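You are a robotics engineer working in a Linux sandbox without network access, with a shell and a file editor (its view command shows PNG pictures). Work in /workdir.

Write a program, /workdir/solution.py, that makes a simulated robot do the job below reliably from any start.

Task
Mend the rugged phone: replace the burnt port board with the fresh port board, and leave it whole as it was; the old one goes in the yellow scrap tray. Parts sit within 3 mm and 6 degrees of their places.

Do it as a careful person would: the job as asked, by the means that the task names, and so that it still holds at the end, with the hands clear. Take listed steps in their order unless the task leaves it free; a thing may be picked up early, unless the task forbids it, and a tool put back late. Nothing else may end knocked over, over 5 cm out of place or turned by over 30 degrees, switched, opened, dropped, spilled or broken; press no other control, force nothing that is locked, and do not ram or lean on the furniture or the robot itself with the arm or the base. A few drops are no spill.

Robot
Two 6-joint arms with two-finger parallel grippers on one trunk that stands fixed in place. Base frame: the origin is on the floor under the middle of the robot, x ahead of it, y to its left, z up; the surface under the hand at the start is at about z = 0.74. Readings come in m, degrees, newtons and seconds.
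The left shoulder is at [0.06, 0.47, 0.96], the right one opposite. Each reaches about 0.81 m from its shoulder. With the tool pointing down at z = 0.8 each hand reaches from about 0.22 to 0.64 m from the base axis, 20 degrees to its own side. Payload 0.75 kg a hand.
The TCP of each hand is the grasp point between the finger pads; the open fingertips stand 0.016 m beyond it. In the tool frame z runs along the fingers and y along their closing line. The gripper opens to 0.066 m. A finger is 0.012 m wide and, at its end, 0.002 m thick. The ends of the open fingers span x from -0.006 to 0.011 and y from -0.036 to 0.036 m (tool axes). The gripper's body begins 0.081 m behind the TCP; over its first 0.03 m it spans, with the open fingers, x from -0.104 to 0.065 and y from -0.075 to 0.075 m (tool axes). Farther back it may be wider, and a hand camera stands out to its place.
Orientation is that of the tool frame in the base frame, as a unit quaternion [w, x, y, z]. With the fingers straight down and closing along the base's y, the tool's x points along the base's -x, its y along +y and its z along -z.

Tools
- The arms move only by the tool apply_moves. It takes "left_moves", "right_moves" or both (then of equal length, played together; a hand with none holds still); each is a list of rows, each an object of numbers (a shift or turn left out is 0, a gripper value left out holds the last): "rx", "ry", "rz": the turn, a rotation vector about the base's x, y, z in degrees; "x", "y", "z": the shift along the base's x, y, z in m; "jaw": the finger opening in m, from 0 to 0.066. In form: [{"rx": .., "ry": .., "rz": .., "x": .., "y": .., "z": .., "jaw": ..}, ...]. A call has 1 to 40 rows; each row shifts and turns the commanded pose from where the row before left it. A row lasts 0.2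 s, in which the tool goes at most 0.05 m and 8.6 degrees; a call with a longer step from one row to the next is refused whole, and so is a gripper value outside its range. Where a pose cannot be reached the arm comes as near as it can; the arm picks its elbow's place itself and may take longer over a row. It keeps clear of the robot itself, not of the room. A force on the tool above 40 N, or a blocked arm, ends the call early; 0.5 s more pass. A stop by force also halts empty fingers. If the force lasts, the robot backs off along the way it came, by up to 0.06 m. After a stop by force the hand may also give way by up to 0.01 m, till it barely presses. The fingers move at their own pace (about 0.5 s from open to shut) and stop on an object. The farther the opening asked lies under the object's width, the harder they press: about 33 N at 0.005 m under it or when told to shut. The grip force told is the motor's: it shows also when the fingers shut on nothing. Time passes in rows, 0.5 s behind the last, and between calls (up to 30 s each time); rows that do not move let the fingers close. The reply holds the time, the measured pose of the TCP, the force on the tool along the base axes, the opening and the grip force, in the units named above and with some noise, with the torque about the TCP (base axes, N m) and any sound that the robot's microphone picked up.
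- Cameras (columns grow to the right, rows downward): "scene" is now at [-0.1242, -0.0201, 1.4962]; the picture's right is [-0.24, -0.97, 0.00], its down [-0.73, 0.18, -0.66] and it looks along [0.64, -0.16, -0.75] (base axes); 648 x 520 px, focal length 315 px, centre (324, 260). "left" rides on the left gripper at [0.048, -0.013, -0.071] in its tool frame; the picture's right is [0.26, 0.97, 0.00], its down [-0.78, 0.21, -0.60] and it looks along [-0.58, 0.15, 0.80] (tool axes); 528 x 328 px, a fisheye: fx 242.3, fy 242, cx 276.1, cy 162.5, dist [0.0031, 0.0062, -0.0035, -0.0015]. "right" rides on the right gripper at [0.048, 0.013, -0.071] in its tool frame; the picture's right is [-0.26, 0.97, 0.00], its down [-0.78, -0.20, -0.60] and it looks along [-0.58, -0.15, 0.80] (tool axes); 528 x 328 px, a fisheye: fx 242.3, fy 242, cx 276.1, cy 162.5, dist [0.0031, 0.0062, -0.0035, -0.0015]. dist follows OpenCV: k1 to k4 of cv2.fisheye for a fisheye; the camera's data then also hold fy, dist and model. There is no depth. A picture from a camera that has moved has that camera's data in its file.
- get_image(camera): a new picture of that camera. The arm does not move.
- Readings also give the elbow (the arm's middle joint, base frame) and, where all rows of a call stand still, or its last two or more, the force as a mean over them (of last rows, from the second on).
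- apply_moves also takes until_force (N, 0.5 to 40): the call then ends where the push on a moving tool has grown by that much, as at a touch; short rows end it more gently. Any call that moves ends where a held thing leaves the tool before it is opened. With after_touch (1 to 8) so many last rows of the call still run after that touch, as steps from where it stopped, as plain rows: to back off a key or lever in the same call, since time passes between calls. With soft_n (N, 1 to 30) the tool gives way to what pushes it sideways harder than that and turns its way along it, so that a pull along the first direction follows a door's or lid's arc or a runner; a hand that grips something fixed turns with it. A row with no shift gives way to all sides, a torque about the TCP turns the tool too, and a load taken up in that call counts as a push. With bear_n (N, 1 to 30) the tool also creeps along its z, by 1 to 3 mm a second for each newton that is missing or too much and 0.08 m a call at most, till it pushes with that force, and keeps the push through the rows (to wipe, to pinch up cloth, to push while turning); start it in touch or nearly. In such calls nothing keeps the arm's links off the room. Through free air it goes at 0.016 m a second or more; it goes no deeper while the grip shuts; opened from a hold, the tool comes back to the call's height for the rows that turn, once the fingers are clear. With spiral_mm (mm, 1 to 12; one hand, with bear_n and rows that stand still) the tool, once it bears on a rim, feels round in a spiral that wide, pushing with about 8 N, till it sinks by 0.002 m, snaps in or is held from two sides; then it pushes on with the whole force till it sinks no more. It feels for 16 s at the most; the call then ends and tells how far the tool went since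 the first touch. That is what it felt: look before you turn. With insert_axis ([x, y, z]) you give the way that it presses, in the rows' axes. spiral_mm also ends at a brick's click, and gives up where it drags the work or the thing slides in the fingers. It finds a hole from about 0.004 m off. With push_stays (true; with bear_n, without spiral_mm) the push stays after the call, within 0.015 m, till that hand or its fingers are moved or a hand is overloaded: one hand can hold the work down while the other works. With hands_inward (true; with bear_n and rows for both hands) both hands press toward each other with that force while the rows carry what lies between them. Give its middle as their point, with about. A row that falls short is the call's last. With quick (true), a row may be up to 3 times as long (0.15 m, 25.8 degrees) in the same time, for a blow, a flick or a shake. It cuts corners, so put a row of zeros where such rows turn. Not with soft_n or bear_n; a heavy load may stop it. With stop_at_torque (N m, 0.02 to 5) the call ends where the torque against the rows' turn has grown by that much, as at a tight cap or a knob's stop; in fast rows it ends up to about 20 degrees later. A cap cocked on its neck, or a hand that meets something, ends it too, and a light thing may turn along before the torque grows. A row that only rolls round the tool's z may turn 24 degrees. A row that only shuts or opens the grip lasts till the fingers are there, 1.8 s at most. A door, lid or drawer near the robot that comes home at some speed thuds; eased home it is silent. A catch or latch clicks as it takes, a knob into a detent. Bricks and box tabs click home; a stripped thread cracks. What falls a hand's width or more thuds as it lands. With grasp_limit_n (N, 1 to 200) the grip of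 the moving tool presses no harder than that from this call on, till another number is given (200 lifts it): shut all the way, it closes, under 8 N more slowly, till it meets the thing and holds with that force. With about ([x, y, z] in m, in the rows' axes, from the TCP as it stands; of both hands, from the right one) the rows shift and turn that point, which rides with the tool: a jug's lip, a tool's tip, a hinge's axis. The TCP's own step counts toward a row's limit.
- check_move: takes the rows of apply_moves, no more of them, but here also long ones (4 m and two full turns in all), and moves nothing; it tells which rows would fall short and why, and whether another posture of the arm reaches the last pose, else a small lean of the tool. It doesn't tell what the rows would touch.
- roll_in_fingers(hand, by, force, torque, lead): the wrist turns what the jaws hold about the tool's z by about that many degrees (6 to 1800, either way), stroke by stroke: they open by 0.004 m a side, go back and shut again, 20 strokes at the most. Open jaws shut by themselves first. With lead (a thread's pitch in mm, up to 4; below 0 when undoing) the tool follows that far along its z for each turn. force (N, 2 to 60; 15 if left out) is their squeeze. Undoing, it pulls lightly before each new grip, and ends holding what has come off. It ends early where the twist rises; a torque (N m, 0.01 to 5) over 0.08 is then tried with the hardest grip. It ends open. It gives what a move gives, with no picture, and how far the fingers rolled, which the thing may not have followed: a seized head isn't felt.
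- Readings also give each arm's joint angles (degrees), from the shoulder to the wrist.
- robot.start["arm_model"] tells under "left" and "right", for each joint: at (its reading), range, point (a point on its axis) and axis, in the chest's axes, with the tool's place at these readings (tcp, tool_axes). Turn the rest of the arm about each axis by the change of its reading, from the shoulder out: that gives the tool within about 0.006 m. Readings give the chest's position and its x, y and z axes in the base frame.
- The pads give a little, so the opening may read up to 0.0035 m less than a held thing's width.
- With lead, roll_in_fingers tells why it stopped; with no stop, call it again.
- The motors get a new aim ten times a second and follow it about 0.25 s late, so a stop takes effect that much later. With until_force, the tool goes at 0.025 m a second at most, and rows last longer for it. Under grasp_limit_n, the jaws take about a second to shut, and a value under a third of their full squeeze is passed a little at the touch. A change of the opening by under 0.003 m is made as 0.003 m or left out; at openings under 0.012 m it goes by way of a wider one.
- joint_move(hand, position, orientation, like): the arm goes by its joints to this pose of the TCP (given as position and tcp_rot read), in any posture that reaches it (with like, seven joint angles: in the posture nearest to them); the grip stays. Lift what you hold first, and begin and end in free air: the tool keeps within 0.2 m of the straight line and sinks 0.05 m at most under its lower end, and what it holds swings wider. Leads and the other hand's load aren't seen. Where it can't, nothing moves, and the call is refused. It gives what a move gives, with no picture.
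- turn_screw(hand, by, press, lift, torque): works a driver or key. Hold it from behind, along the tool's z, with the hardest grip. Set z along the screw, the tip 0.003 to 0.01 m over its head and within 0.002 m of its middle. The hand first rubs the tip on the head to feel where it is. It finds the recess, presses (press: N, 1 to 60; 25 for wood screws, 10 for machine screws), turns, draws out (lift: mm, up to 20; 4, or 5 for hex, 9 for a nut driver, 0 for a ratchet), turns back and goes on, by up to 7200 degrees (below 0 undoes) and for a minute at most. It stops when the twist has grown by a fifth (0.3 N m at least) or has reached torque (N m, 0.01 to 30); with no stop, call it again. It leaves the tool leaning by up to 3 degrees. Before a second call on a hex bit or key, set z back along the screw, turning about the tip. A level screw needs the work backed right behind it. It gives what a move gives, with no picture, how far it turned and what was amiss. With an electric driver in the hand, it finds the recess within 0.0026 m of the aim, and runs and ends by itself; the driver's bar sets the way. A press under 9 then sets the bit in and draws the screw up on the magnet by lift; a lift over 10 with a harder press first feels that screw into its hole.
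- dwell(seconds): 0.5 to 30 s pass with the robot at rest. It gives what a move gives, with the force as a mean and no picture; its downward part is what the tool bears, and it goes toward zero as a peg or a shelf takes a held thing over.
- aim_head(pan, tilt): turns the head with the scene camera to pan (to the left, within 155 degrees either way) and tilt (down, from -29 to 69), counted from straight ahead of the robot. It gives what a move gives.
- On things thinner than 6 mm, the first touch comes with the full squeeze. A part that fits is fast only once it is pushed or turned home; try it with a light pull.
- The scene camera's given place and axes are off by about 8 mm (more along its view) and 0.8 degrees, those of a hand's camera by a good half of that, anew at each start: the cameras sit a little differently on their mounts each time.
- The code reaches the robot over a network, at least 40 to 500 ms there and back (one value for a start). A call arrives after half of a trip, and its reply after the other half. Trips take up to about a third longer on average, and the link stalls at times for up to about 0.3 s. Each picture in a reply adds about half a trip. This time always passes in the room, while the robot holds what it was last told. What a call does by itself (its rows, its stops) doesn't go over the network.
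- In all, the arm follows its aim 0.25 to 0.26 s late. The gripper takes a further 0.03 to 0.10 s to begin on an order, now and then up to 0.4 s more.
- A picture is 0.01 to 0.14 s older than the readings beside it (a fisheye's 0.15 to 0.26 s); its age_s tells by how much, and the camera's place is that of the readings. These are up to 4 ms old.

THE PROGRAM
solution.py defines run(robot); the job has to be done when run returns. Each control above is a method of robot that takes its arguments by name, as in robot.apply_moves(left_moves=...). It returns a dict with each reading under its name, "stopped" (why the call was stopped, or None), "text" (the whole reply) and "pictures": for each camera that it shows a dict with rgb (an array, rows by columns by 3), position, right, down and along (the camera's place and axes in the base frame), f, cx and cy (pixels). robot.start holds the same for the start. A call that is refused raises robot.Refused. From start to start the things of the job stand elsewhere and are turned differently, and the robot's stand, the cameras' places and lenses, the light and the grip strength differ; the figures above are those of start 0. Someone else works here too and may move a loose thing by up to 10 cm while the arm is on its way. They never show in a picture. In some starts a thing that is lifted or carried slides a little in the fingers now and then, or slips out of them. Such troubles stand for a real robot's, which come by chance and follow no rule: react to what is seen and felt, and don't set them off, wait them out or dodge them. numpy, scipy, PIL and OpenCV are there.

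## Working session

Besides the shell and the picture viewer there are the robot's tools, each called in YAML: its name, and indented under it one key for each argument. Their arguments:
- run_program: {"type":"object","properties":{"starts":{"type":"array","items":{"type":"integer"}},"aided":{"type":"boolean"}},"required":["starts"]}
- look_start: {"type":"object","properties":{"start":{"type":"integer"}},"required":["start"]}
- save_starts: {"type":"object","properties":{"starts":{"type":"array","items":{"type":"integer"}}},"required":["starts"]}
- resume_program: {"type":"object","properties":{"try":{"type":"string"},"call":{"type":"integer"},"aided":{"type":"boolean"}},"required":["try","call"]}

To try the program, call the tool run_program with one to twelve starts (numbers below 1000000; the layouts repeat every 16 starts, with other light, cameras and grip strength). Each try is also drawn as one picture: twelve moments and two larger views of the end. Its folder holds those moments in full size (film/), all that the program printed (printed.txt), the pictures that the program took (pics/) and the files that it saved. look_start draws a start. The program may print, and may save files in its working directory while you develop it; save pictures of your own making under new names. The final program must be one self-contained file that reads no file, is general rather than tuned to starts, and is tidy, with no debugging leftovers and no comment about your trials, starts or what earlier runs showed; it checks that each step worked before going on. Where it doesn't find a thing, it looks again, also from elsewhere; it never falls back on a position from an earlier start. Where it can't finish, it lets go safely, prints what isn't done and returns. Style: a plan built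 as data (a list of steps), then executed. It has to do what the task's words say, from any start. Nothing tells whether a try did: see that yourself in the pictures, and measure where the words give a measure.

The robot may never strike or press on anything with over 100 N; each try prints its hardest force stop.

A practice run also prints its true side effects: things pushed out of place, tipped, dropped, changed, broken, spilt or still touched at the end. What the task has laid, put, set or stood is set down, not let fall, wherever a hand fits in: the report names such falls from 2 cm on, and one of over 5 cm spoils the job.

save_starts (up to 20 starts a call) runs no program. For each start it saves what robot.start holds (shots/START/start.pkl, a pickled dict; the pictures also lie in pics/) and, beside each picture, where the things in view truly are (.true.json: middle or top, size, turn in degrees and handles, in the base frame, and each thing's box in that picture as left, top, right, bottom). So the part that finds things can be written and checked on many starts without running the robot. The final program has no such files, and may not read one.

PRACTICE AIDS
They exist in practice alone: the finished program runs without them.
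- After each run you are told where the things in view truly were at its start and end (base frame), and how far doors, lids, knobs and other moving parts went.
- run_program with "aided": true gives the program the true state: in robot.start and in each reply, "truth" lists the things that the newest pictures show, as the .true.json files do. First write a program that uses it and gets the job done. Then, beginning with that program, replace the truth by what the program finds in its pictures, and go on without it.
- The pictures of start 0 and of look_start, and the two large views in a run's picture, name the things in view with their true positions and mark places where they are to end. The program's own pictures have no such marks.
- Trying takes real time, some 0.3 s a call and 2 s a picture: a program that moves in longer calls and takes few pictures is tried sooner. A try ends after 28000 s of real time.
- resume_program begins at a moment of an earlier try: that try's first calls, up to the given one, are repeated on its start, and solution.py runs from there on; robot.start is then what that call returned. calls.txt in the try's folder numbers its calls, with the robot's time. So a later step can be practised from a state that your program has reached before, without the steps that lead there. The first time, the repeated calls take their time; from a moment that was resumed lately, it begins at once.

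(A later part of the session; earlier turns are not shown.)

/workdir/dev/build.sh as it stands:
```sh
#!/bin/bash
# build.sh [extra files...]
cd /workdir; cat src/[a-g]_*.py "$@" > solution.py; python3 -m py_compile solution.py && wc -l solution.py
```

```bash
cd /workdir && cat src/d_arm.py; cat dev/hooks.py dev/res.py dev/dv.py; ls runs/059_start95/pics/*.png | wc -l; ls runs/059_start95/pics/*.png | tail -50 | xargs -n1 basename | tr '\n' ' '
```

```text
# ---------------------------------------------------------------- the arm

JOINTS = [0, 1, 3, 4, 5, 6]
PLAY = np.array([0.3, 0.8, 0.3, 0.18, 0.1, 0.25]) * DEG
SAG = np.array([0.0, 2.3, 1.3, 0.0, 0.0, 0.0]) * DEG
SHOULDER_MOST = 66.0 * DEG
ELBOW_LEAST = 28.0 * DEG
WRIST_LEAST = 6.0 * DEG
STILL = {"x": 0.0}
ROW_KEYS = ("x", "y", "z", "rx", "ry", "rz")
CREEP_TIME = np.array([15.0, 40.0, 12.0, 30.0, 30.0, 40.0])
SMALL_TURN = np.array([0.1, 0.08, 0.15, 0.1, 0.05, 0.15]) * DEG


class Chain:
    """The arm's kinematics."""

    def __init__(self, start):
        model, chest = start["arm_model"]["right"], np.array(start["chest position"])
        self.zero = np.radians(model["at"])[JOINTS]
        self.range = np.radians(model["range"])[JOINTS]
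        self.range[1, 1], self.range[2, 0], self.range[4, 0] = SHOULDER_MOST, ELBOW_LEAST, WRIST_LEAST
        self.points = np.array(model["point"])[JOINTS] + chest
        axes = np.array(model["axis"])[JOINTS]
        self.axes = axes / np.linalg.norm(axes, axis=1, keepdims=True)
        self.tool = pose(model["tcp"] + chest, Rotation.from_matrix(np.transpose(model["tool_axes"])).as_matrix())

    def forward(self, joints):
        """The tool's pose and its Jacobian."""
        turns = Rotation.from_rotvec(self.axes * (joints - self.zero)[:, None]).as_matrix()
        link, axes, points = np.eye(4), [], []
        for axis, point, rotation in zip(self.axes, self.points, turns):
            axes.append(link[:3, :3] @ axis)
            points.append(apply(link, point))
            link = link @ pose(point - rotation @ point, rotation)
        tool = link @ self.tool
        return tool, np.vstack([np.cross(axes, tool[:3, 3] - np.array(points)).T, np.transpose(axes)])

    def solve(self, target, joints):
        """The joint angles next to the given ones that put the tool at the target; None if there are none."""
        for _ in range(40):
            tool, jacobian = self.forward(joints)
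            step = np.linalg.solve(jacobian.T @ jacobian + 1e-7 * np.eye(6), jacobian.T @ gap(target, tool))
            joints = joints + step * min(1, 0.3 / (abs(step).max() + 1e-12))
            if abs(step).max() < 1e-6:
                return joints
        return None

    def allows(self, joints, margin=0):
        low, high = self.range.T
        return joints is not None and ((joints > low + margin) & (joints < high - margin)).all()

    def posture(self, target):
        """The joint angles, with the elbow up, that put the tool at the target; None if there are none."""
        away = target[:3, 3] - self.points[0]
        bearing = np.degrees(np.arctan2(away[1], away[0]))
        return self.solve(target, np.radians([bearing, 40, 65, 0, 75, wrap(bearing - yaw_of(target) + 180)]))


class Arm:
    """The right arm. A joint follows only once its aim leads it by its play, and it sags under gravity."""

    def __init__(self, robot):
        self.robot, self.chain, self.heard = robot, Chain(robot.start), []
        self.play, self.lead, self.offset, self.free_offset = PLAY * 0.9, np.zeros(6), np.zeros(6), np.zeros(6)
        self.time = robot.start["time"]
        self.note(robot.start)
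        self.aim = self.joints.copy()

    def note(self, reply):
        w, *xyz = reply["right_tcp_rot"]
        read = pose(reply["right_position"], Rotation.from_quat([*xyz, w]).as_matrix())
        joints = np.radians(reply["right_joint angles"])[JOINTS]
        tool, jacobian = self.chain.forward(joints)
        weights = 1 / spread(0.1, 0.045)
        matrix = np.vstack([jacobian * weights[:, None], np.eye(6) / (0.03 * DEG)])
        self.joints = joints + np.linalg.lstsq(matrix, np.r_[gap(read, tool) * weights, np.zeros(6)], rcond=None)[0]
        self.read, self.jacobian = self.chain.forward(self.joints)
        self.width, self.twist = reply["right_grip_width"], reply["right_ft_torque"][2]
        for line in reply["text"].splitlines():
            self.heard += line.replace(",", " ").split()[1:] if line.startswith("heard:") else []
        self.lead *= np.exp((self.time - reply["time"]) / CREEP_TIME)
        self.time = reply["time"]

    def aim_for(self, joints, lead=0):
        """The aim that leads these joint angles by so much, with the sag made up for."""
        return joints - SAG * abs(self.chain.forward(joints)[1][2]) + self.offset + lead

    def anchor(self):
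        """Set the aim outright, since rows only ever add to it."""
        self.offset, self.lead = self.free_offset, np.zeros(6)
        self.aim = self.aim_for(self.joints)
        target = self.chain.forward(self.aim)[0]
        orientation = np.roll(Rotation.from_matrix(target[:3, :3]).as_quat(), 1)
        like = np.insert(np.degrees(self.aim), 2, 0.0)
        self.note(self.robot.joint_move(hand="right", position=target[:3, 3].tolist(),
                                        orientation=orientation.tolist(), like=like.tolist()))

    def send(self, aims, free=True):
        """Lead the aim through some joint angles. In free air, learn how far off they end."""
        rows, lead, last = [], self.lead, self.chain.forward(self.aim)[0]
        for aim in aims:
            target = self.chain.forward(aim)[0]
            step = gap(target, last)
            count = int(max(np.linalg.norm(step[:3]) / 0.049, np.linalg.norm(step[3:]) / (8.5 * DEG))) + 1
            rows += [dict(zip(ROW_KEYS, (step / count / spread(1 / MM, 1)).tolist()))] * count
            lead, last, self.aim = np.clip(lead + aim - self.aim, -self.play, self.play), target, aim
        for first in range(0, len(rows), 39):
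            self.play_rows(rows[first:first + 39] + [STILL])
        self.lead = lead
        if free:
            self.offset = self.offset + 0.3 * (self.aim - self.aim_for(self.joints, self.lead))

    def play_rows(self, rows, **options):
        reply = self.robot.apply_moves(right_moves=rows, **options)
        self.note(reply)
        if reply["stopped"]:
            raise Trouble(f"the arm was {reply['stopped']}")

    def path(self, start, targets, stride):
        """Joint angles along straight lines through some poses."""
        path = [self.joints]
        for target in targets:
            step = gap(target, start)
            count = int(max(np.linalg.norm(step[:3]) / stride, np.linalg.norm(step[3:]) / (7.5 * DEG))) + 1
            for k in range(1, count + 1):
                path.append(self.chain.solve(shifted(start, step * k / count), path[-1]))
                if path[-1] is None:
                    break
            if not self.chain.allows(path[-1]):
                raise Trouble("a pose is out of reach")
            start = target

    def glide(self, *targets, stride=0.04, free=True):
        """Go straight through some poses, to within a few millimetres."""
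        path = self.path(self.read, targets, stride)
        leads = np.clip(np.diff(path, axis=0) * 6, -self.play, self.play)
        aims = [self.aim_for(joints, lead) for joints, lead in zip(path[1:], leads)]
        self.send([self.aim_for(path[0], 0.7 * leads[0])] + aims + [aims[-1], self.aim_for(path[-1])], free)
        self.free_offset = self.offset

    def push(self, step, rows=1):
        """Shift the aim, and with six numbers turn it, without regard to the play."""
        start, aims = self.chain.forward(self.aim)[0], [self.aim]
        for k in range(1, rows + 1):
            aims.append(self.chain.solve(shifted(start, np.asarray(step) * k / rows), aims[-1]))
            if aims[-1] is None:
                raise Trouble("a pose is out of reach")
        self.send(aims[1:], free=False)

    def hop(self, target):
        """A short move in which only the joints that must turn are led past their play."""
        step = np.linalg.solve(self.jacobian, gap(target, self.read))
        goal, sides = self.joints + step, np.clip(step / SMALL_TURN, -1, 1)
        self.send([self.aim_for(goal, sides * self.play)] * 2 + [self.aim_for(goal)])
        self.play = np.clip(self.play + 0.2 * sides * (goal - self.joints), 0.6 * PLAY, 1.4 * PLAY)
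        if np.linalg.norm(self.jacobian[:3] @ (self.offset - self.free_offset)) > 7 * MM:
            raise Trouble("something holds the hand back")

    def trim(self, error, point, urge):
        """Work off a small level error of a point by shifting the aim only, since every turn of the aim jolts the tool.

        Sideways the base joint creeps. Outward the wrist follows, as the shoulder's aim moves within its play.
        """
        rates = self.jacobian[:3] + np.cross(self.jacobian[3:].T, point - self.read[:3, 3]).T
        sideways, outward = np.linalg.solve(rates[:2, [0, 4]], error[:2])
        slack = abs(np.sign(outward) * self.play[4] - self.lead[4])
        step = np.zeros(6)
        step[0] = (self.aim_for(self.joints) - self.aim)[0] + urge * np.clip(6 * sideways, -self.play[0], self.play[0])
        step[4] = 0.7 * outward + 0.5 * np.clip(outward / (0.1 * DEG), -1, 1) * slack
        step[1] = -step[4]
        self.push(self.jacobian[:3] @ step)

    def settle(self, target, frame, within, tries):
        """Bring a frame that rides on the tool to where it is with the tool at the target, within six bounds."""
        trims = 0
        for _ in range(tries):
            error = gap(target @ frame, self.read @ frame)
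            off = abs(error) > within
            if not off.any():
                return
            if off[2:].any() or np.linalg.norm(error[:2]) > 1.8 * MM or trims == 7:
                self.hop(target)
                trims = 0
            else:
                self.trim(error, (self.read @ frame)[:3, 3], 0.9 + 0.08 * trims)
                trims += 1

    def jaws(self, width):
        self.play_rows([{"jaw": float(width)}, STILL])

    def grip(self):
        """Shut gently, so that the arm gives way to a part that is off centre, and then squeeze."""
        for limit in (8, 200):
            self.play_rows([{"jaw": 0.0}, STILL], grasp_limit_n=limit)

    def press(self, force):
        """Push along the fingers with some force, and draw back."""
        self.play_rows([STILL] * 12, bear_n=force)
        self.play_rows([{"z": 0.008}] * 4 + [STILL])
        self.anchor()


# ---- dev hooks
import pickle, time, traceback
np.set_printoptions(precision=2, suppress=True, linewidth=220)
LOG=[]; SET=[]; JOB=[]
_print=print; _file=open('log.txt','w')
def print(*a):
    _print(*a,file=_file,flush=True)
    if traceback.extract_stack()[-2].name in('do','run') : _print(*[str(x)[:150] for x in a])
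def mm(t): return as_step(t)/spread(1,1)
KEY={'fresh board':'fresh port board','burnt board':'burnt port board','speaker':'speaker module','battery':'large battery','cover':'orange back cover','phone':'rugged phone','tray':'yellow scrap tray','board rest':'board rest'}
def _wrap(cls,name,f):
    old=getattr(cls,name); setattr(cls,name,lambda self,*a,**k: f(old,self,*a,**k))
class Spy:
    def __init__(s,r): s.r=r; s.last=None; s.truth=None; s.calls=0
    def __getattr__(s,n):
        f=getattr(s.r,n)
        if n in('start','Refused'): return f
        def g(**k):
            s.calls+=1; out=f(**k)
            s.force=out.get('right_force',getattr(s,'__dict__').get('force'))
            if n=='get_image': s.last=out['pictures'][k['camera']]; s.truth=out.get('truth')
            for l in out.get('text','').splitlines():
                if l.startswith('heard'): print('      ',l)
            if out.get('stopped'): print('       STOP',out['stopped'])
            return out
        return g
def _look(old,h,**k):
    c=h.correction; g=h.grip; t=time.process_time(); v=old(h,**k); T=h.bench.things; ph=inverse(T['phone'].pose)
    who=[f.name for f in traceback.extract_stack()[:-2] if f.name not in('<lambda>','_look','look','sight','attempt','do','_do','run','<module>')][-1]
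    print(f'{h.arm.time:5.0f} #{h.robot.calls} L{len(LOG)} {who} tips',mm(ph@h.pose)[:3].round(1),'dc',((h.correction-c)/spread(1,1)).round(1),' '.join(f'{b.name[:4]}:{m.share:.2f}/{m.count}' for b,m in h.matches.items() if m.count>=12))
    if h.held: print('        ','SLID' if g is not h.grip else 'held',mm(inverse(h.grip))[:3].round(1),'at',mm(ph@h.held.pose).round(1),'w',h.arm.width,[(t['centre'],t['yaw'],t['tilt']) for t in h.robot.truth or [] if t['name']==KEY[h.held.name]] or '')
    record(h,v,who); return v
def record(h,v,tag):
    pic=dict(h.robot.last); pic['rgb']=cv2.imencode('.png',pic['rgb'])[1]
    LOG.append(dict(tag=tag,call=h.robot.calls,pic=pic,pose=v.pose,truth=h.robot.truth,things={n:(b.pose.copy(),b.shape.name) for n,b in h.bench.things.items()},read=h.arm.read,width=h.arm.width,mount=h.mount,correction=h.correction,held=h.held and h.held.name,grip=h.grip,heard=list(h.arm.heard),middle=h.bench.middle,last_seen=dict(h.bench.last_seen)))
_wrap(Hand,'look',_look)
def _settle(old,a,target,frame,within,tries):
    SET.clear(); SET.append((target,frame)); old(a,target,frame,within,tries)
    if len(SET)>1: print('         settle',' '.join(SET[1:]),'->',(gap(target@frame,a.read@frame)/spread(1,1)).round(1),'wind %.1f'%(np.linalg.norm(a.jacobian[:3]@(a.offset-a.free_offset))/MM))
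    SET.clear()
_wrap(Arm,'settle',_settle)
def _mv(tag):
    def f(old,a,*args):
        if SET: SET.append(tag+'%.1f,%.1f,%.1f,%.1f'%tuple((gap(SET[0][0]@SET[0][1],a.read@SET[0][1])/spread(1,1))[[0,1,2,5]]))
        old(a,*args)
    return f
_wrap(Arm,'hop',_mv('H')); _wrap(Arm,'trim',_mv(''))
def _push(old,a,step,rows=1):
    old(a,step,rows)
    if not SET: print('         push',(np.asarray(step)[[2,5]]/(MM,DEG)).round(1) if len(step)==6 else [0.0],'read',(a.read[:3,3]/MM).round(1),'twist',a.twist,'w',a.width,a.robot.force)
_wrap(Arm,'push',_push)
def _do(old,j,step):
    print(f'== {step.words} (t={j.arm.time:.0f}, call {j.robot.calls})'); return old(j,step)
_wrap(Job,'do',_do)
def _refit(old,b,view,body):
    m=old(b,view,body); print('         '+old.__name__,body.name,f'{m.share:.2f}/{m.count}' if isinstance(m,Match) else f'{m:.2f}/0',mm(inverse(b.things['phone'].pose)@body.pose).round(1),[(t['centre'],t['yaw'],t['tilt']) for t in JOB[0].robot.truth or [] if t['name']==KEY[body.name] and old.__name__!='refit'] or ''); return m
Bench._plain_refit=Bench.refit; _wrap(Bench,'refit',_refit); _wrap(Bench,'refit_askew',_refit)
def _locate(old,b,view,name,*a):
    r=old(b,view,name,*a); print('      locate',r and b.things[name].shape.name,r and mm(b.things[name].pose).round(1)); return r
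_wrap(Bench,'locate',_locate)
def _tell(old,b,views,body):
    f=b.refit; b.refit=lambda v,x: Bench._plain_refit(b,v,x); old(b,views,body); del b.refit
    print('      FORM',body.shape.name,round(yaw_of(body.pose)),[(t['centre'],t['yaw'],t['tilt']) for t in JOB[0].robot.truth or [] if t['name']==KEY[body.name]])
_wrap(Bench,'tell_form',_tell)
def _letgo(old,h,at):
    if h.held: print('         RELEASE',h.held.name,(gap(h.held.pose,at)/spread(1,1)).round(2))
    old(h,at)
_wrap(Hand,'let_go',_letgo)
def _cal(old,h,p):
    r=old(h,p); print('      mount',r,(gap(h.mount,MOUNT)/spread(1,1)).round(1)); return r
_wrap(Hand,'calibrate',_cal)
def _mp(old,b,view,*a):
    r=old(b,view,*a); print('      match_phone',None if r is None else mm(r).round(1)); return r
_wrap(Bench,'match_phone',_mp)
def _init(old,j,robot): old(j,robot); JOB.append(j)
_wrap(Job,'__init__',_init)
_run=run
def save():
    j=JOB[0]; pickle.dump(dict(looks=LOG,clearance=j.bench.clearance,model=j.robot.start['arm_model'],scene=getattr(j,'scene',None) and j.scene.pose),open('looks.pkl','wb'))
def resume(robot,run,index):
    D=pickle.load(open(f'/workdir/runs/{run}/looks.pkl','rb')); L=D['looks'][index]; robot.start['arm_model']=D['model']
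    j=Job(Spy(robot)); b,h=j.bench,j.hand; b.clearance,b.middle,b.last_seen=D['clearance'],L['middle'],L['last_seen']
    for n,(at,d) in L['things'].items(): b.things[n]=Body(b.shapes[d if isinstance(d,str) else n],at,n)
    h.mount,h.correction,j.arm.heard=L['mount'],L['correction'],L['heard']
    h.fixes=[(l['read'],l['correction']) for l in D['looks'][:index+1]]
    if L['held']: h.held,h.grip=b.things[L['held']],L['grip']
    j.arm.anchor(); return j
def run(robot):
    try: main(Spy(robot))
    except Exception: print(traceback.format_exc()); _print('DEV CRASH',traceback.format_exc()[-250:])
    finally: save()
main=_run


def main(robot):
    j=resume(robot.r,'054_start3',8); a=j.arm; D=pickle.load(open('/workdir/runs/054_start3/looks.pkl','rb')); gripped=D['looks'][8]['read']
    def tell(tag):
        j.robot.get_image(camera='right')
        _print(tag,(gap(a.read,gripped)/spread(1,1)).round(1),a.twist,j.robot.force,[(t['centre'],t['yaw'],t['tilt']) for t in j.robot.truth if t['name']=='rugged phone'])
    tell('start'); rise=a.read[2,3]-gripped[2,3]
    a.glide(raised(gripped, rise), raised(gripped, -5 * MM), stride=0.002, free=False); tell('down')
    for t in [(0,0,-5),(0,0,-5),(0,5,0),(0,5,0),(0,-15,0),(0,-5,0),(0,10,0),(5,0,0),(-10,0,0)]:
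        a.push(np.array(t)*MM,rows=2); tell(t)
import sys,pickle,glob,time; sys.path.insert(0,'/workdir/dev')
from plot import *
for f in ('a_geom','b_model','c_vision','d_arm','e_bench','f_hand'): exec(open(f'/workdir/src/{f}.py').read())
np.set_printoptions(precision=3, suppress=True, linewidth=170)
def draw(view,bodies,sc=2,crop=None,dots=True,gamma=1.0,flip=True):
    im=(255*(view.rgb[...,::-1]/255.)**gamma).astype(np.uint8)
    im=cv2.resize(im,None,fx=sc,fy=sc,interpolation=cv2.INTER_CUBIC)
    if dots:
      for b in bodies:
        e=edges_of(view,b,bodies); e.find(2); er=e.errors()
        for p,w,r in zip(e.pixels,e.weights,er):
            cv2.circle(im,tuple((((p+0.5)*sc-0.5)*16).round().astype(int)),14,(0,255,0) if w>0 and abs(r)<0.7 else (0,255,255) if w>0 and abs(r)<1.2 else (255,0,255),-1,cv2.LINE_AA,4)
    if crop is not None:
        x0,y0,x1,y1=[int(c*sc) for c in crop]; im=im[y0:y1,x0:x1]
    return np.ascontiguousarray(im[::-1,::-1]) if flip else im
def ortho(view,T,xr,yr,z,res=0.15,gamma=1.0,step=10):
    xs=np.arange(xr[0],xr[1],res); ys=np.arange(yr[1],yr[0],-res)
    X,Y=np.meshgrid(xs,ys); P=apply(T,np.stack([X,Y,X*0+z],-1)*MM)
    im=sample(view.rgb,view.project(P),cv2.INTER_CUBIC)[...,::-1]
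    im=np.ascontiguousarray((255*(im/255.)**gamma).astype(np.uint8))
    for x in range(int(np.ceil(xr[0]/step))*step,int(xr[1]),step):
        u=int(round((x-xr[0])/res)); cv2.putText(im,str(x),(u+2,12),0,0.4,(0,255,255)); cv2.line(im,(u,0),(u,8),(0,255,255))
        for y in range(int(np.ceil(yr[0]/step))*step,int(yr[1]),step):
            v=int(round((yr[1]-y)/res)); cv2.putText(im,str(y),(2,v-2),0,0.4,(0,255,255)); cv2.drawMarker(im,(u,v),(0,255,255),0,5)
    return im
def logviews(path):
    out=[]; last=None
    for tag,r,c in pickle.load(open(path,'rb')):
        if 'right_position' in r: last=r
        if 'pictures' in r and 'right' in r['pictures'] and 'right_position' not in r:
            v=View(r['pictures']['right']); v.read=last; v.tag=tag; v.truth=r.get('truth'); out.append(v)
    return out
from scipy.optimize import least_squares
def bundle(V,build,P,free,reaches=(8,5,3,2,2),verbose=True):
    """build(P,counts)-> {name:(blocks)}; each view has .scene(P)-> list of (name,pose). Fits P[free] and camera poses."""
    for reach in reaches:
        S={n:Shape(b) for n,b in build(P).items()}
        obs=[]
        for v in V:
            names=[n for n,_ in v.scene(P)]; B=[Body(S[n],T) for n,T in v.scene(P)]
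            if not getattr(v,'fixed',False): fit(v,B,{v:spread(20,6)},(reach,))
            o=[]
            for b in B:
                e=Edges(v,b,B); e.find(v,reach); o.append(e)
            obs.append(o)
        def res(P,poses):
            S2={n:Shape(b,counts=S[n].counts) for n,b in build(P).items()}
            out=[]
            for v,o,T in zip(V,obs,poses):
                Ti=inverse(T)
                out.append(np.concatenate([((v.pixels(apply(Ti@Tb,S2[n].points[e.index]))-e.targets)*e.normals).sum(1) for (n,Tb),e in zip(v.scene(P),o)]))
            return out
        w0=[np.concatenate([e.weights for e in o]) for o in obs]
        for width in (reach,reach/2,max(reach/3,.7),max(reach/4,.5)):
            poses=[v.pose for v in V]; r0=res(P,poses); JP=[]
            for k in free:
                Q=dict(P); Q[k]+=0.01; JP.append([(a-b)/0.01 for a,b in zip(res(Q,poses),r0)])
            JC=[]
            for k in range(6):
                d=np.zeros(6); d[k]=1e-5; JC.append([(a-b)/1e-5 for a,b in zip(res(P,[T@nudge(d) for T in poses]),r0)])
            n=len(free); N=n+6*len(V); H=np.diag(np.r_[np.full(n,0.3),np.tile(spread(20,6)**-2.,len(V))]); g=np.zeros(N)
            for i,v in enumerate(V):
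                J=np.array([j[i] for j in JP]+[j[i]*(0 if getattr(v,'fixed',False) else 1) for j in JC]).T; w=w0[i]/(1+(r0[i]/width)**2)**2; ix=np.r_[np.arange(n),n+6*i+np.arange(6)]
                H[np.ix_(ix,ix)]+=J.T@(J*w[:,None]); g[ix]+=J.T@(w*r0[i])
            d=-np.linalg.solve(H,g)
            for k,x in zip(free,d): P[k]+=x
            for i,v in enumerate(V): v.pose=v.pose@nudge(d[n+6*i:n+6*i+6])
        r=np.concatenate(r0); w=np.concatenate(w0)>0
        if verbose: print('reach',reach,'median',np.median(abs(r[w])).round(3),'inl',((abs(r)<0.7)&w).mean().round(3))
    sd=np.sqrt(np.diag(np.linalg.inv(H)))
    print(', '.join(f'{k}={P[k]:.2f}±{s:.2f}' for k,s in zip(free,sd)))
    return P
def bodies_of(v,build,P):
    S={n:Shape(b) for n,b in build(P).items()}; return [Body(S[n],T) for n,T in v.scene(P)]
def zoom(rgb,box,sc,gamma=0.5,step=20):
    x0,y0,x1,y1=box
    im=(255*(rgb[y0:y1,x0:x1,::-1]/255.)**gamma).astype(np.uint8); im=cv2.resize(im,None,fx=sc,fy=sc,interpolation=cv2.INTER_CUBIC)
    for x in range(-(-x0//step)*step,x1,step):
        u=int((x-x0+0.5)*sc); cv2.putText(im,str(x),(u+2,12),0,0.4,(0,255,255))
        for y in range(-(-y0//step)*step,y1,step):
            v=int((y-y0+0.5)*sc); cv2.putText(im,str(y),(2,v-2),0,0.4,(0,255,255)); cv2.drawMarker(im,(u,v),(0,255,255),0,5)
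    return im
SH={n:Shape(n) for n in SHAPES}
def looks(run,idx=None):
    out=[]; D=pickle.load(open(glob.glob(f'/workdir/runs/{run}_*/looks.pkl')[0] if len(run)<=3 else f'/workdir/runs/{run}/looks.pkl','rb'))
    for i,L in enumerate(D['looks']):
        if idx is not None and i not in idx and i-len(D['looks']) not in idx: continue
        pic=dict(L['pic']); pic['rgb']=cv2.imdecode(pic['rgb'],1)
        v=View(pic); v.pose=L['pose']; v.L=L; v.D=D; v.tag=f"{run} L{i} {L['tag']}"; v.i=i
        v.hand=shifted(L['read']@TIPS,L['correction']); v.hide(Body(Fingers(L['width']),v.hand).solids())
        b=v.bench=Bench(); b.clearance,b.middle=D['clearance'],L['middle']
        for n,(at,d) in L['things'].items(): b.things[n]=Body(b.shapes[d if isinstance(d,str) else n],at,n)
        out.append(v)
    return out
def show(V,cols=2,sc=1.8,name='s1',**k): tile([label(draw(v,v.bench.bodies(),sc=sc,**k),v.tag) for v in V],cols,name)
def tile(ims,cols,name='s1'):
    H=max(i.shape[0] for i in ims); W=max(i.shape[1] for i in ims)
    ims=[cv2.copyMakeBorder(i,0,H-i.shape[0],0,W-i.shape[1],0) for i in ims]
    while len(ims)%cols: ims.append(ims[0]*0)
    cv2.imwrite(f'/workdir/pics/{name}.png',np.vstack([np.hstack(ims[i:i+cols]) for i in range(0,len(ims),cols)]))
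def label(im,t): cv2.putText(im,str(t),(4,16),0,0.55,(255,255,0),1); return im
KEY={'fresh board':'fresh port board','burnt board':'burnt port board','speaker':'speaker module','battery':'large battery','cover':'orange back cover','phone':'rugged phone','tray':'yellow scrap tray','board rest':'board rest'}
def truth_of(v,name,V=()):
    for u in [v,*V]:
        for t in u.L['truth'] or []:
            if t['name']==KEY[name] and 'centre' in t: return t
158
381_right.png 383_right.png 386_right.png 390_right.png 393_right.png 396_right.png 400_right.png 403_right.png 406_right.png 409_right.png 412_right.png 414_right.png 416_right.png 424_right.png 426_right.png 429_right.png 431_right.png 433_right.png 437_right.png 441_right.png 444_right.png 447_right.png 450_right.png 452_right.png 457_right.png 459_right.png 466_right.png 468_right.png 471_right.png 473_right.png 475_right.png 478_right.png 482_right.png 484_right.png 486_right.png 491_right.png 494_right.png 497_right.png 501_right.png 503_right.png 507_right.png 509_right.png 515_right.png 517_right.png 520_right.png 522_right.png 524_right.png 527_right.png 531_right.png 533_right.png 
```

```bash
cd /workdir && python3 - <<'E'
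import cv2,glob,numpy as np
fs=sorted(glob.glob('runs/059_start95/pics/*_right.png'))
def tile(fs,name,cols=4,sc=0.9):
    ims=[]
    for f in fs:
        im=cv2.imread(f)[::-1,::-1].copy(); im=cv2.resize(im,None,fx=sc,fy=sc); cv2.putText(im,f.split('/')[-1][:3],(4,16),0,0.55,(255,255,0),1); ims.append(im)
    while len(ims)%cols: ims.append(ims[0]*0)
    cv2.imwrite('pics/%s.png'%name,np.vstack([np.hstack(ims[i:i+cols]) for i in range(0,len(ims),cols)]))
tile([f for f in fs if 49<=int(f.split('/')[-1][:3])<=108][:12],'s1')
tile([f for f in fs if 459<=int(f.split('/')[-1][:3])<=497][:12],'s2')
E
```

```text
(no output)
```

View /workdir/pics/s1.png

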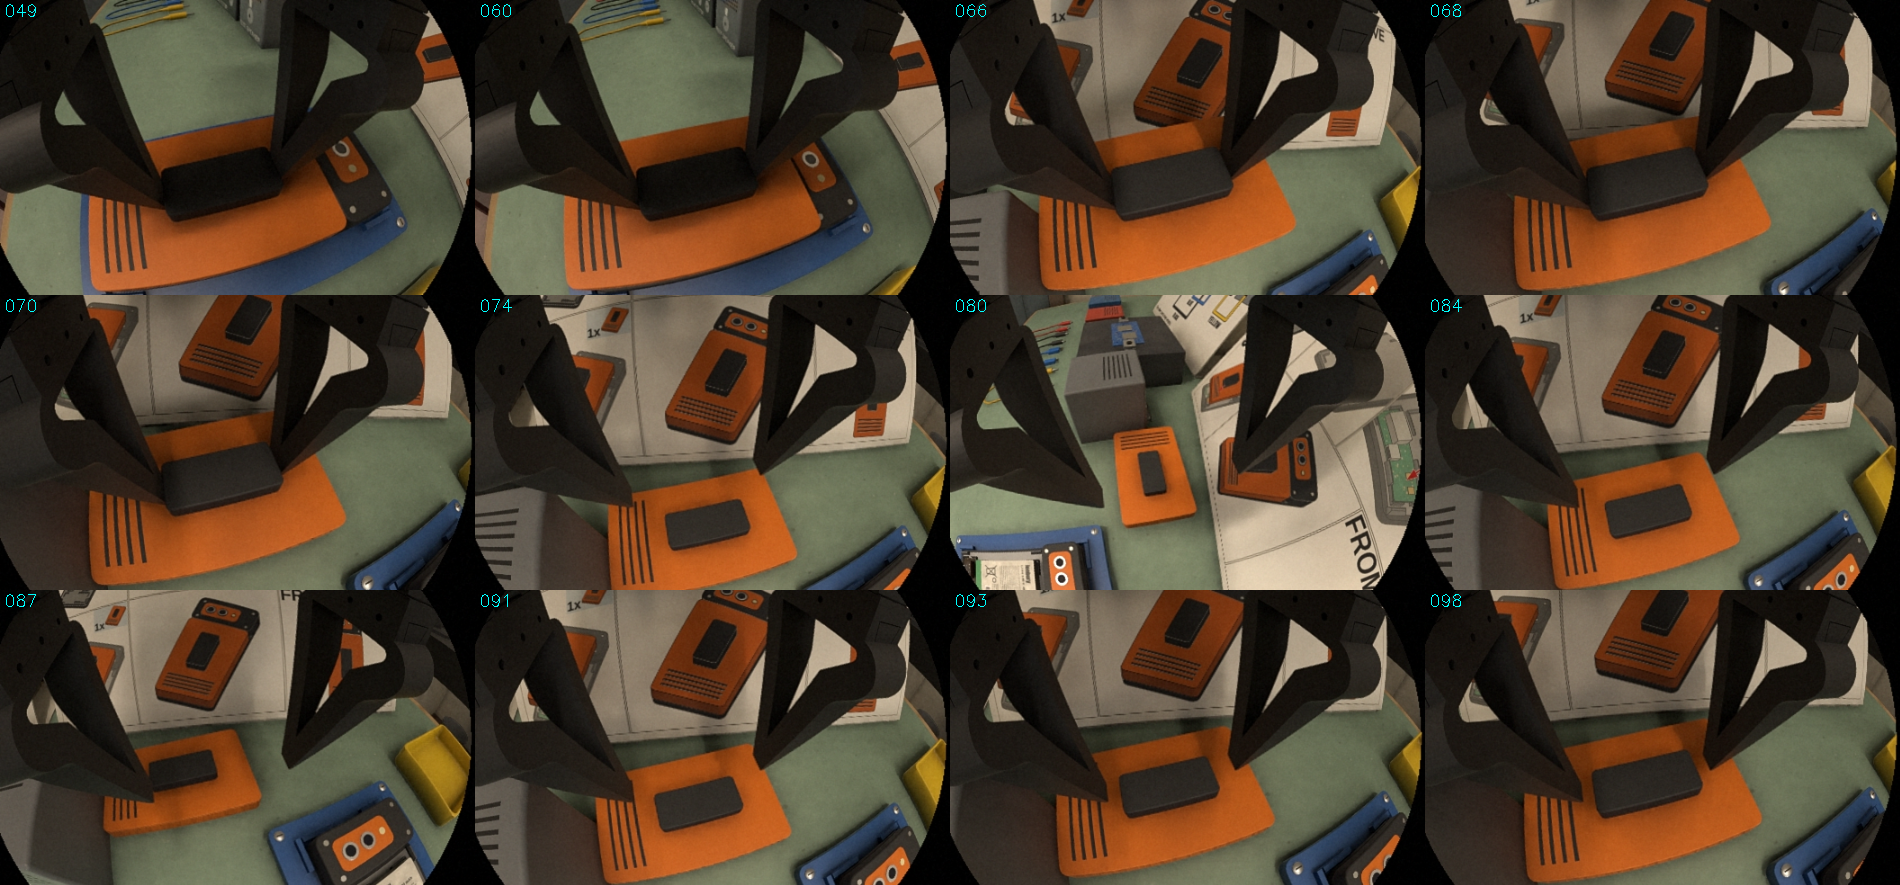

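View /workdir/pics/s2.png

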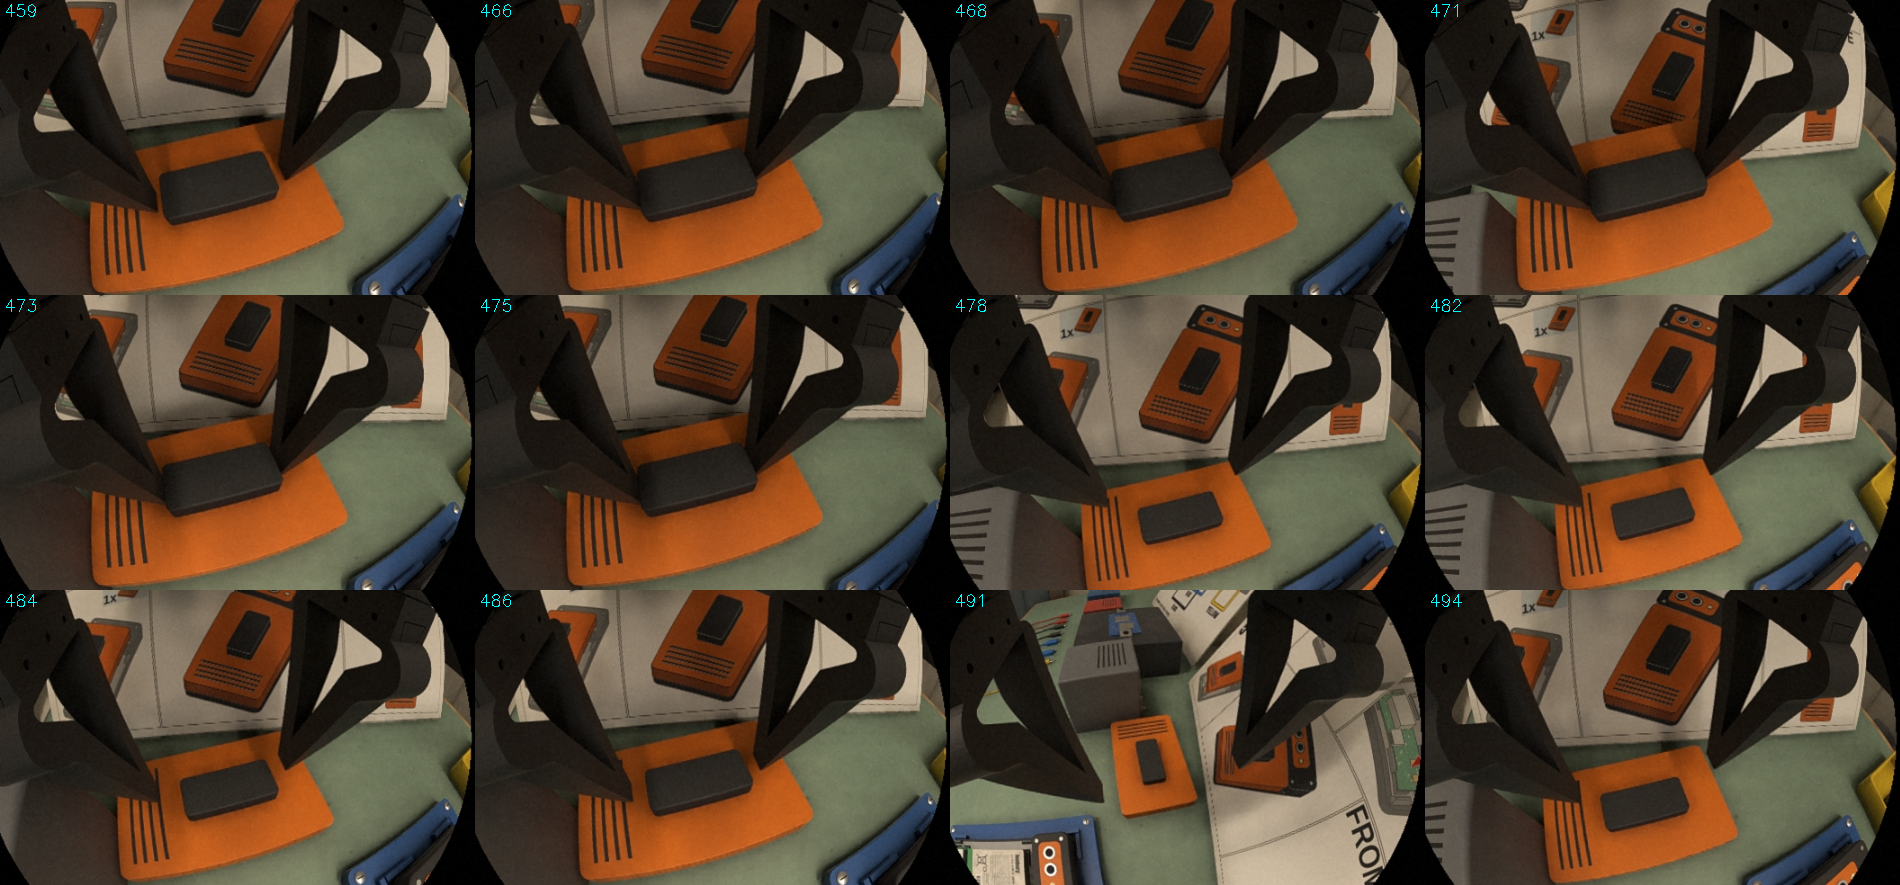

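```bash
cd /workdir && dev/build.sh dev/hooks.py && wc -l solution.py && cat dev/moved.py dev/inside.py | head -60; python3 dev/moved.py 059 | cut -c1-200
```

```text
1701 solution.py
1701 solution.py
"""When do the tray, the rest and the phone truly move?"""
import sys,glob,pickle,numpy as np
for run in sys.argv[1:]:
  for d in sorted(glob.glob(f'/workdir/runs/{run}_start*')):
    try: L=pickle.load(open(d+'/looks.pkl','rb'))['looks']
    except Exception: continue
    last={}; out=[]
    for i,l in enumerate(L):
        for t in l['truth'] or []:
            if t['name'] in('yellow scrap tray','board rest','rugged phone','leaflet') and 'centre' in t:
                n=t['name']; c=np.array(t['centre'])
                if n in last and (abs(c-last[n][0]).max()>0.0015): out.append(f"{n[-5:]} L{last[n][1]}{L[last[n][1]]['tag']}->L{i}{l['tag']}({l['held']}) {((c-last[n][0])*1000).round().astype(int)}")
                if n not in last or abs(c-last[n][0]).max()>0.0015: last[n]=(c,i)
                else: last[n]=(last[n][0],i)
    print(d.split('/')[-1],'; '.join(out))
"""Tile the last picture of the open phone (the battery's check) of each try of a run."""
import sys,glob,json,numpy as np,cv2
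tiles=[]
for d in sorted(glob.glob(f'/workdir/runs/{sys.argv[1]}_start*'),key=lambda p:int(p.split('start')[-1])):
    best=None
    for j in sorted(glob.glob(d+'/pics/*_right.json')):
        m=json.load(open(j)); m=m.get('camera',m)
        r=np.array(m['right']); p=np.array(m['position'])
        yaw=np.degrees(np.arctan2(r[1],r[0]))
        n=int(d.split('start')[-1])%16; c={3:(0.55,-0.185),13:(0.5,-0.185)}.get(n,(0.5,-0.135))
        if abs(((yaw-165)+180)%360-180)<32 and np.linalg.norm(p[:2]-c)<0.1: best=j
    im=cv2.imread(best.replace('.json','.png')) if best else np.zeros((328,528,3),np.uint8)
    im=im[:, 60:480].copy(); cv2.putText(im,d.split('_')[-1]+' '+(best or '/').split('/')[-1][:3],(5,18),0,0.6,(0,255,255),2); tiles.append(im)
while len(tiles)%4: tiles.append(np.zeros_like(tiles[0]))
cv2.imwrite('/workdir/pics/s1.png',np.vstack([np.hstack(tiles[i:i+4]) for i in range(0,len(tiles),4)]))
```

run_program:
  starts: [95]

```text
start 95: the program ran to its end; ended at 748 s after 471 calls; force stops 0; side effects: none; picture: runs/060_start95/film.png
truly, at the start (base frame, m): fresh port board middle [0.343, -0.038, 0.756], turned -165.0 degrees; orange back cover middle [0.5, -0.116, 0.768], turned 180.0 degrees; yellow scrap tray top [0.35, -0.205, 0.744], turned -180.0 degrees; leaflet middle [0.52, -0.443, 0.873], turned 168.0 degrees; board rest middle [0.343, -0.038, 0.746], turned -165.0 degrees; yellow scrap tray middle [0.35, -0.205, 0.752], turned -180.0 degrees; rugged phone middle [0.5, -0.135, 0.759], turned 180.0 degrees
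truly, at the end (base frame, m): fresh port board middle [0.5, -0.073, 0.761], turned -180.0 degrees; speaker module middle [0.483, -0.073, 0.762], turned -179.0 degrees; large battery middle [0.5, -0.118, 0.762], turned 180.0 degrees; orange back cover middle [0.612, -0.306, 0.751], turned 90.0 degrees; burnt port board middle [0.35, -0.205, 0.748], turned 180.0 degrees; yellow scrap tray top [0.35, -0.205, 0.744], turned -180.0 degrees; board rest middle [0.343, -0.038, 0.746], turned -165.0 degrees; yellow scrap tray middle [0.35, -0.205, 0.752], turned -180.0 degrees; rugged phone middle [0.5, -0.135, 0.759], turned 180.0 degrees; leaflet middle [0.52, -0.443, 0.873], turned 168.0 degrees
press the cover home: the cover isn't where it was
press the cover home: the cover isn't where it was
press the cover home: the cover isn't where it was
press the cover home: the cover isn't where it was
press the cover home: the cover isn't where it was
Not done: press the cover home; draw the hand away.
```

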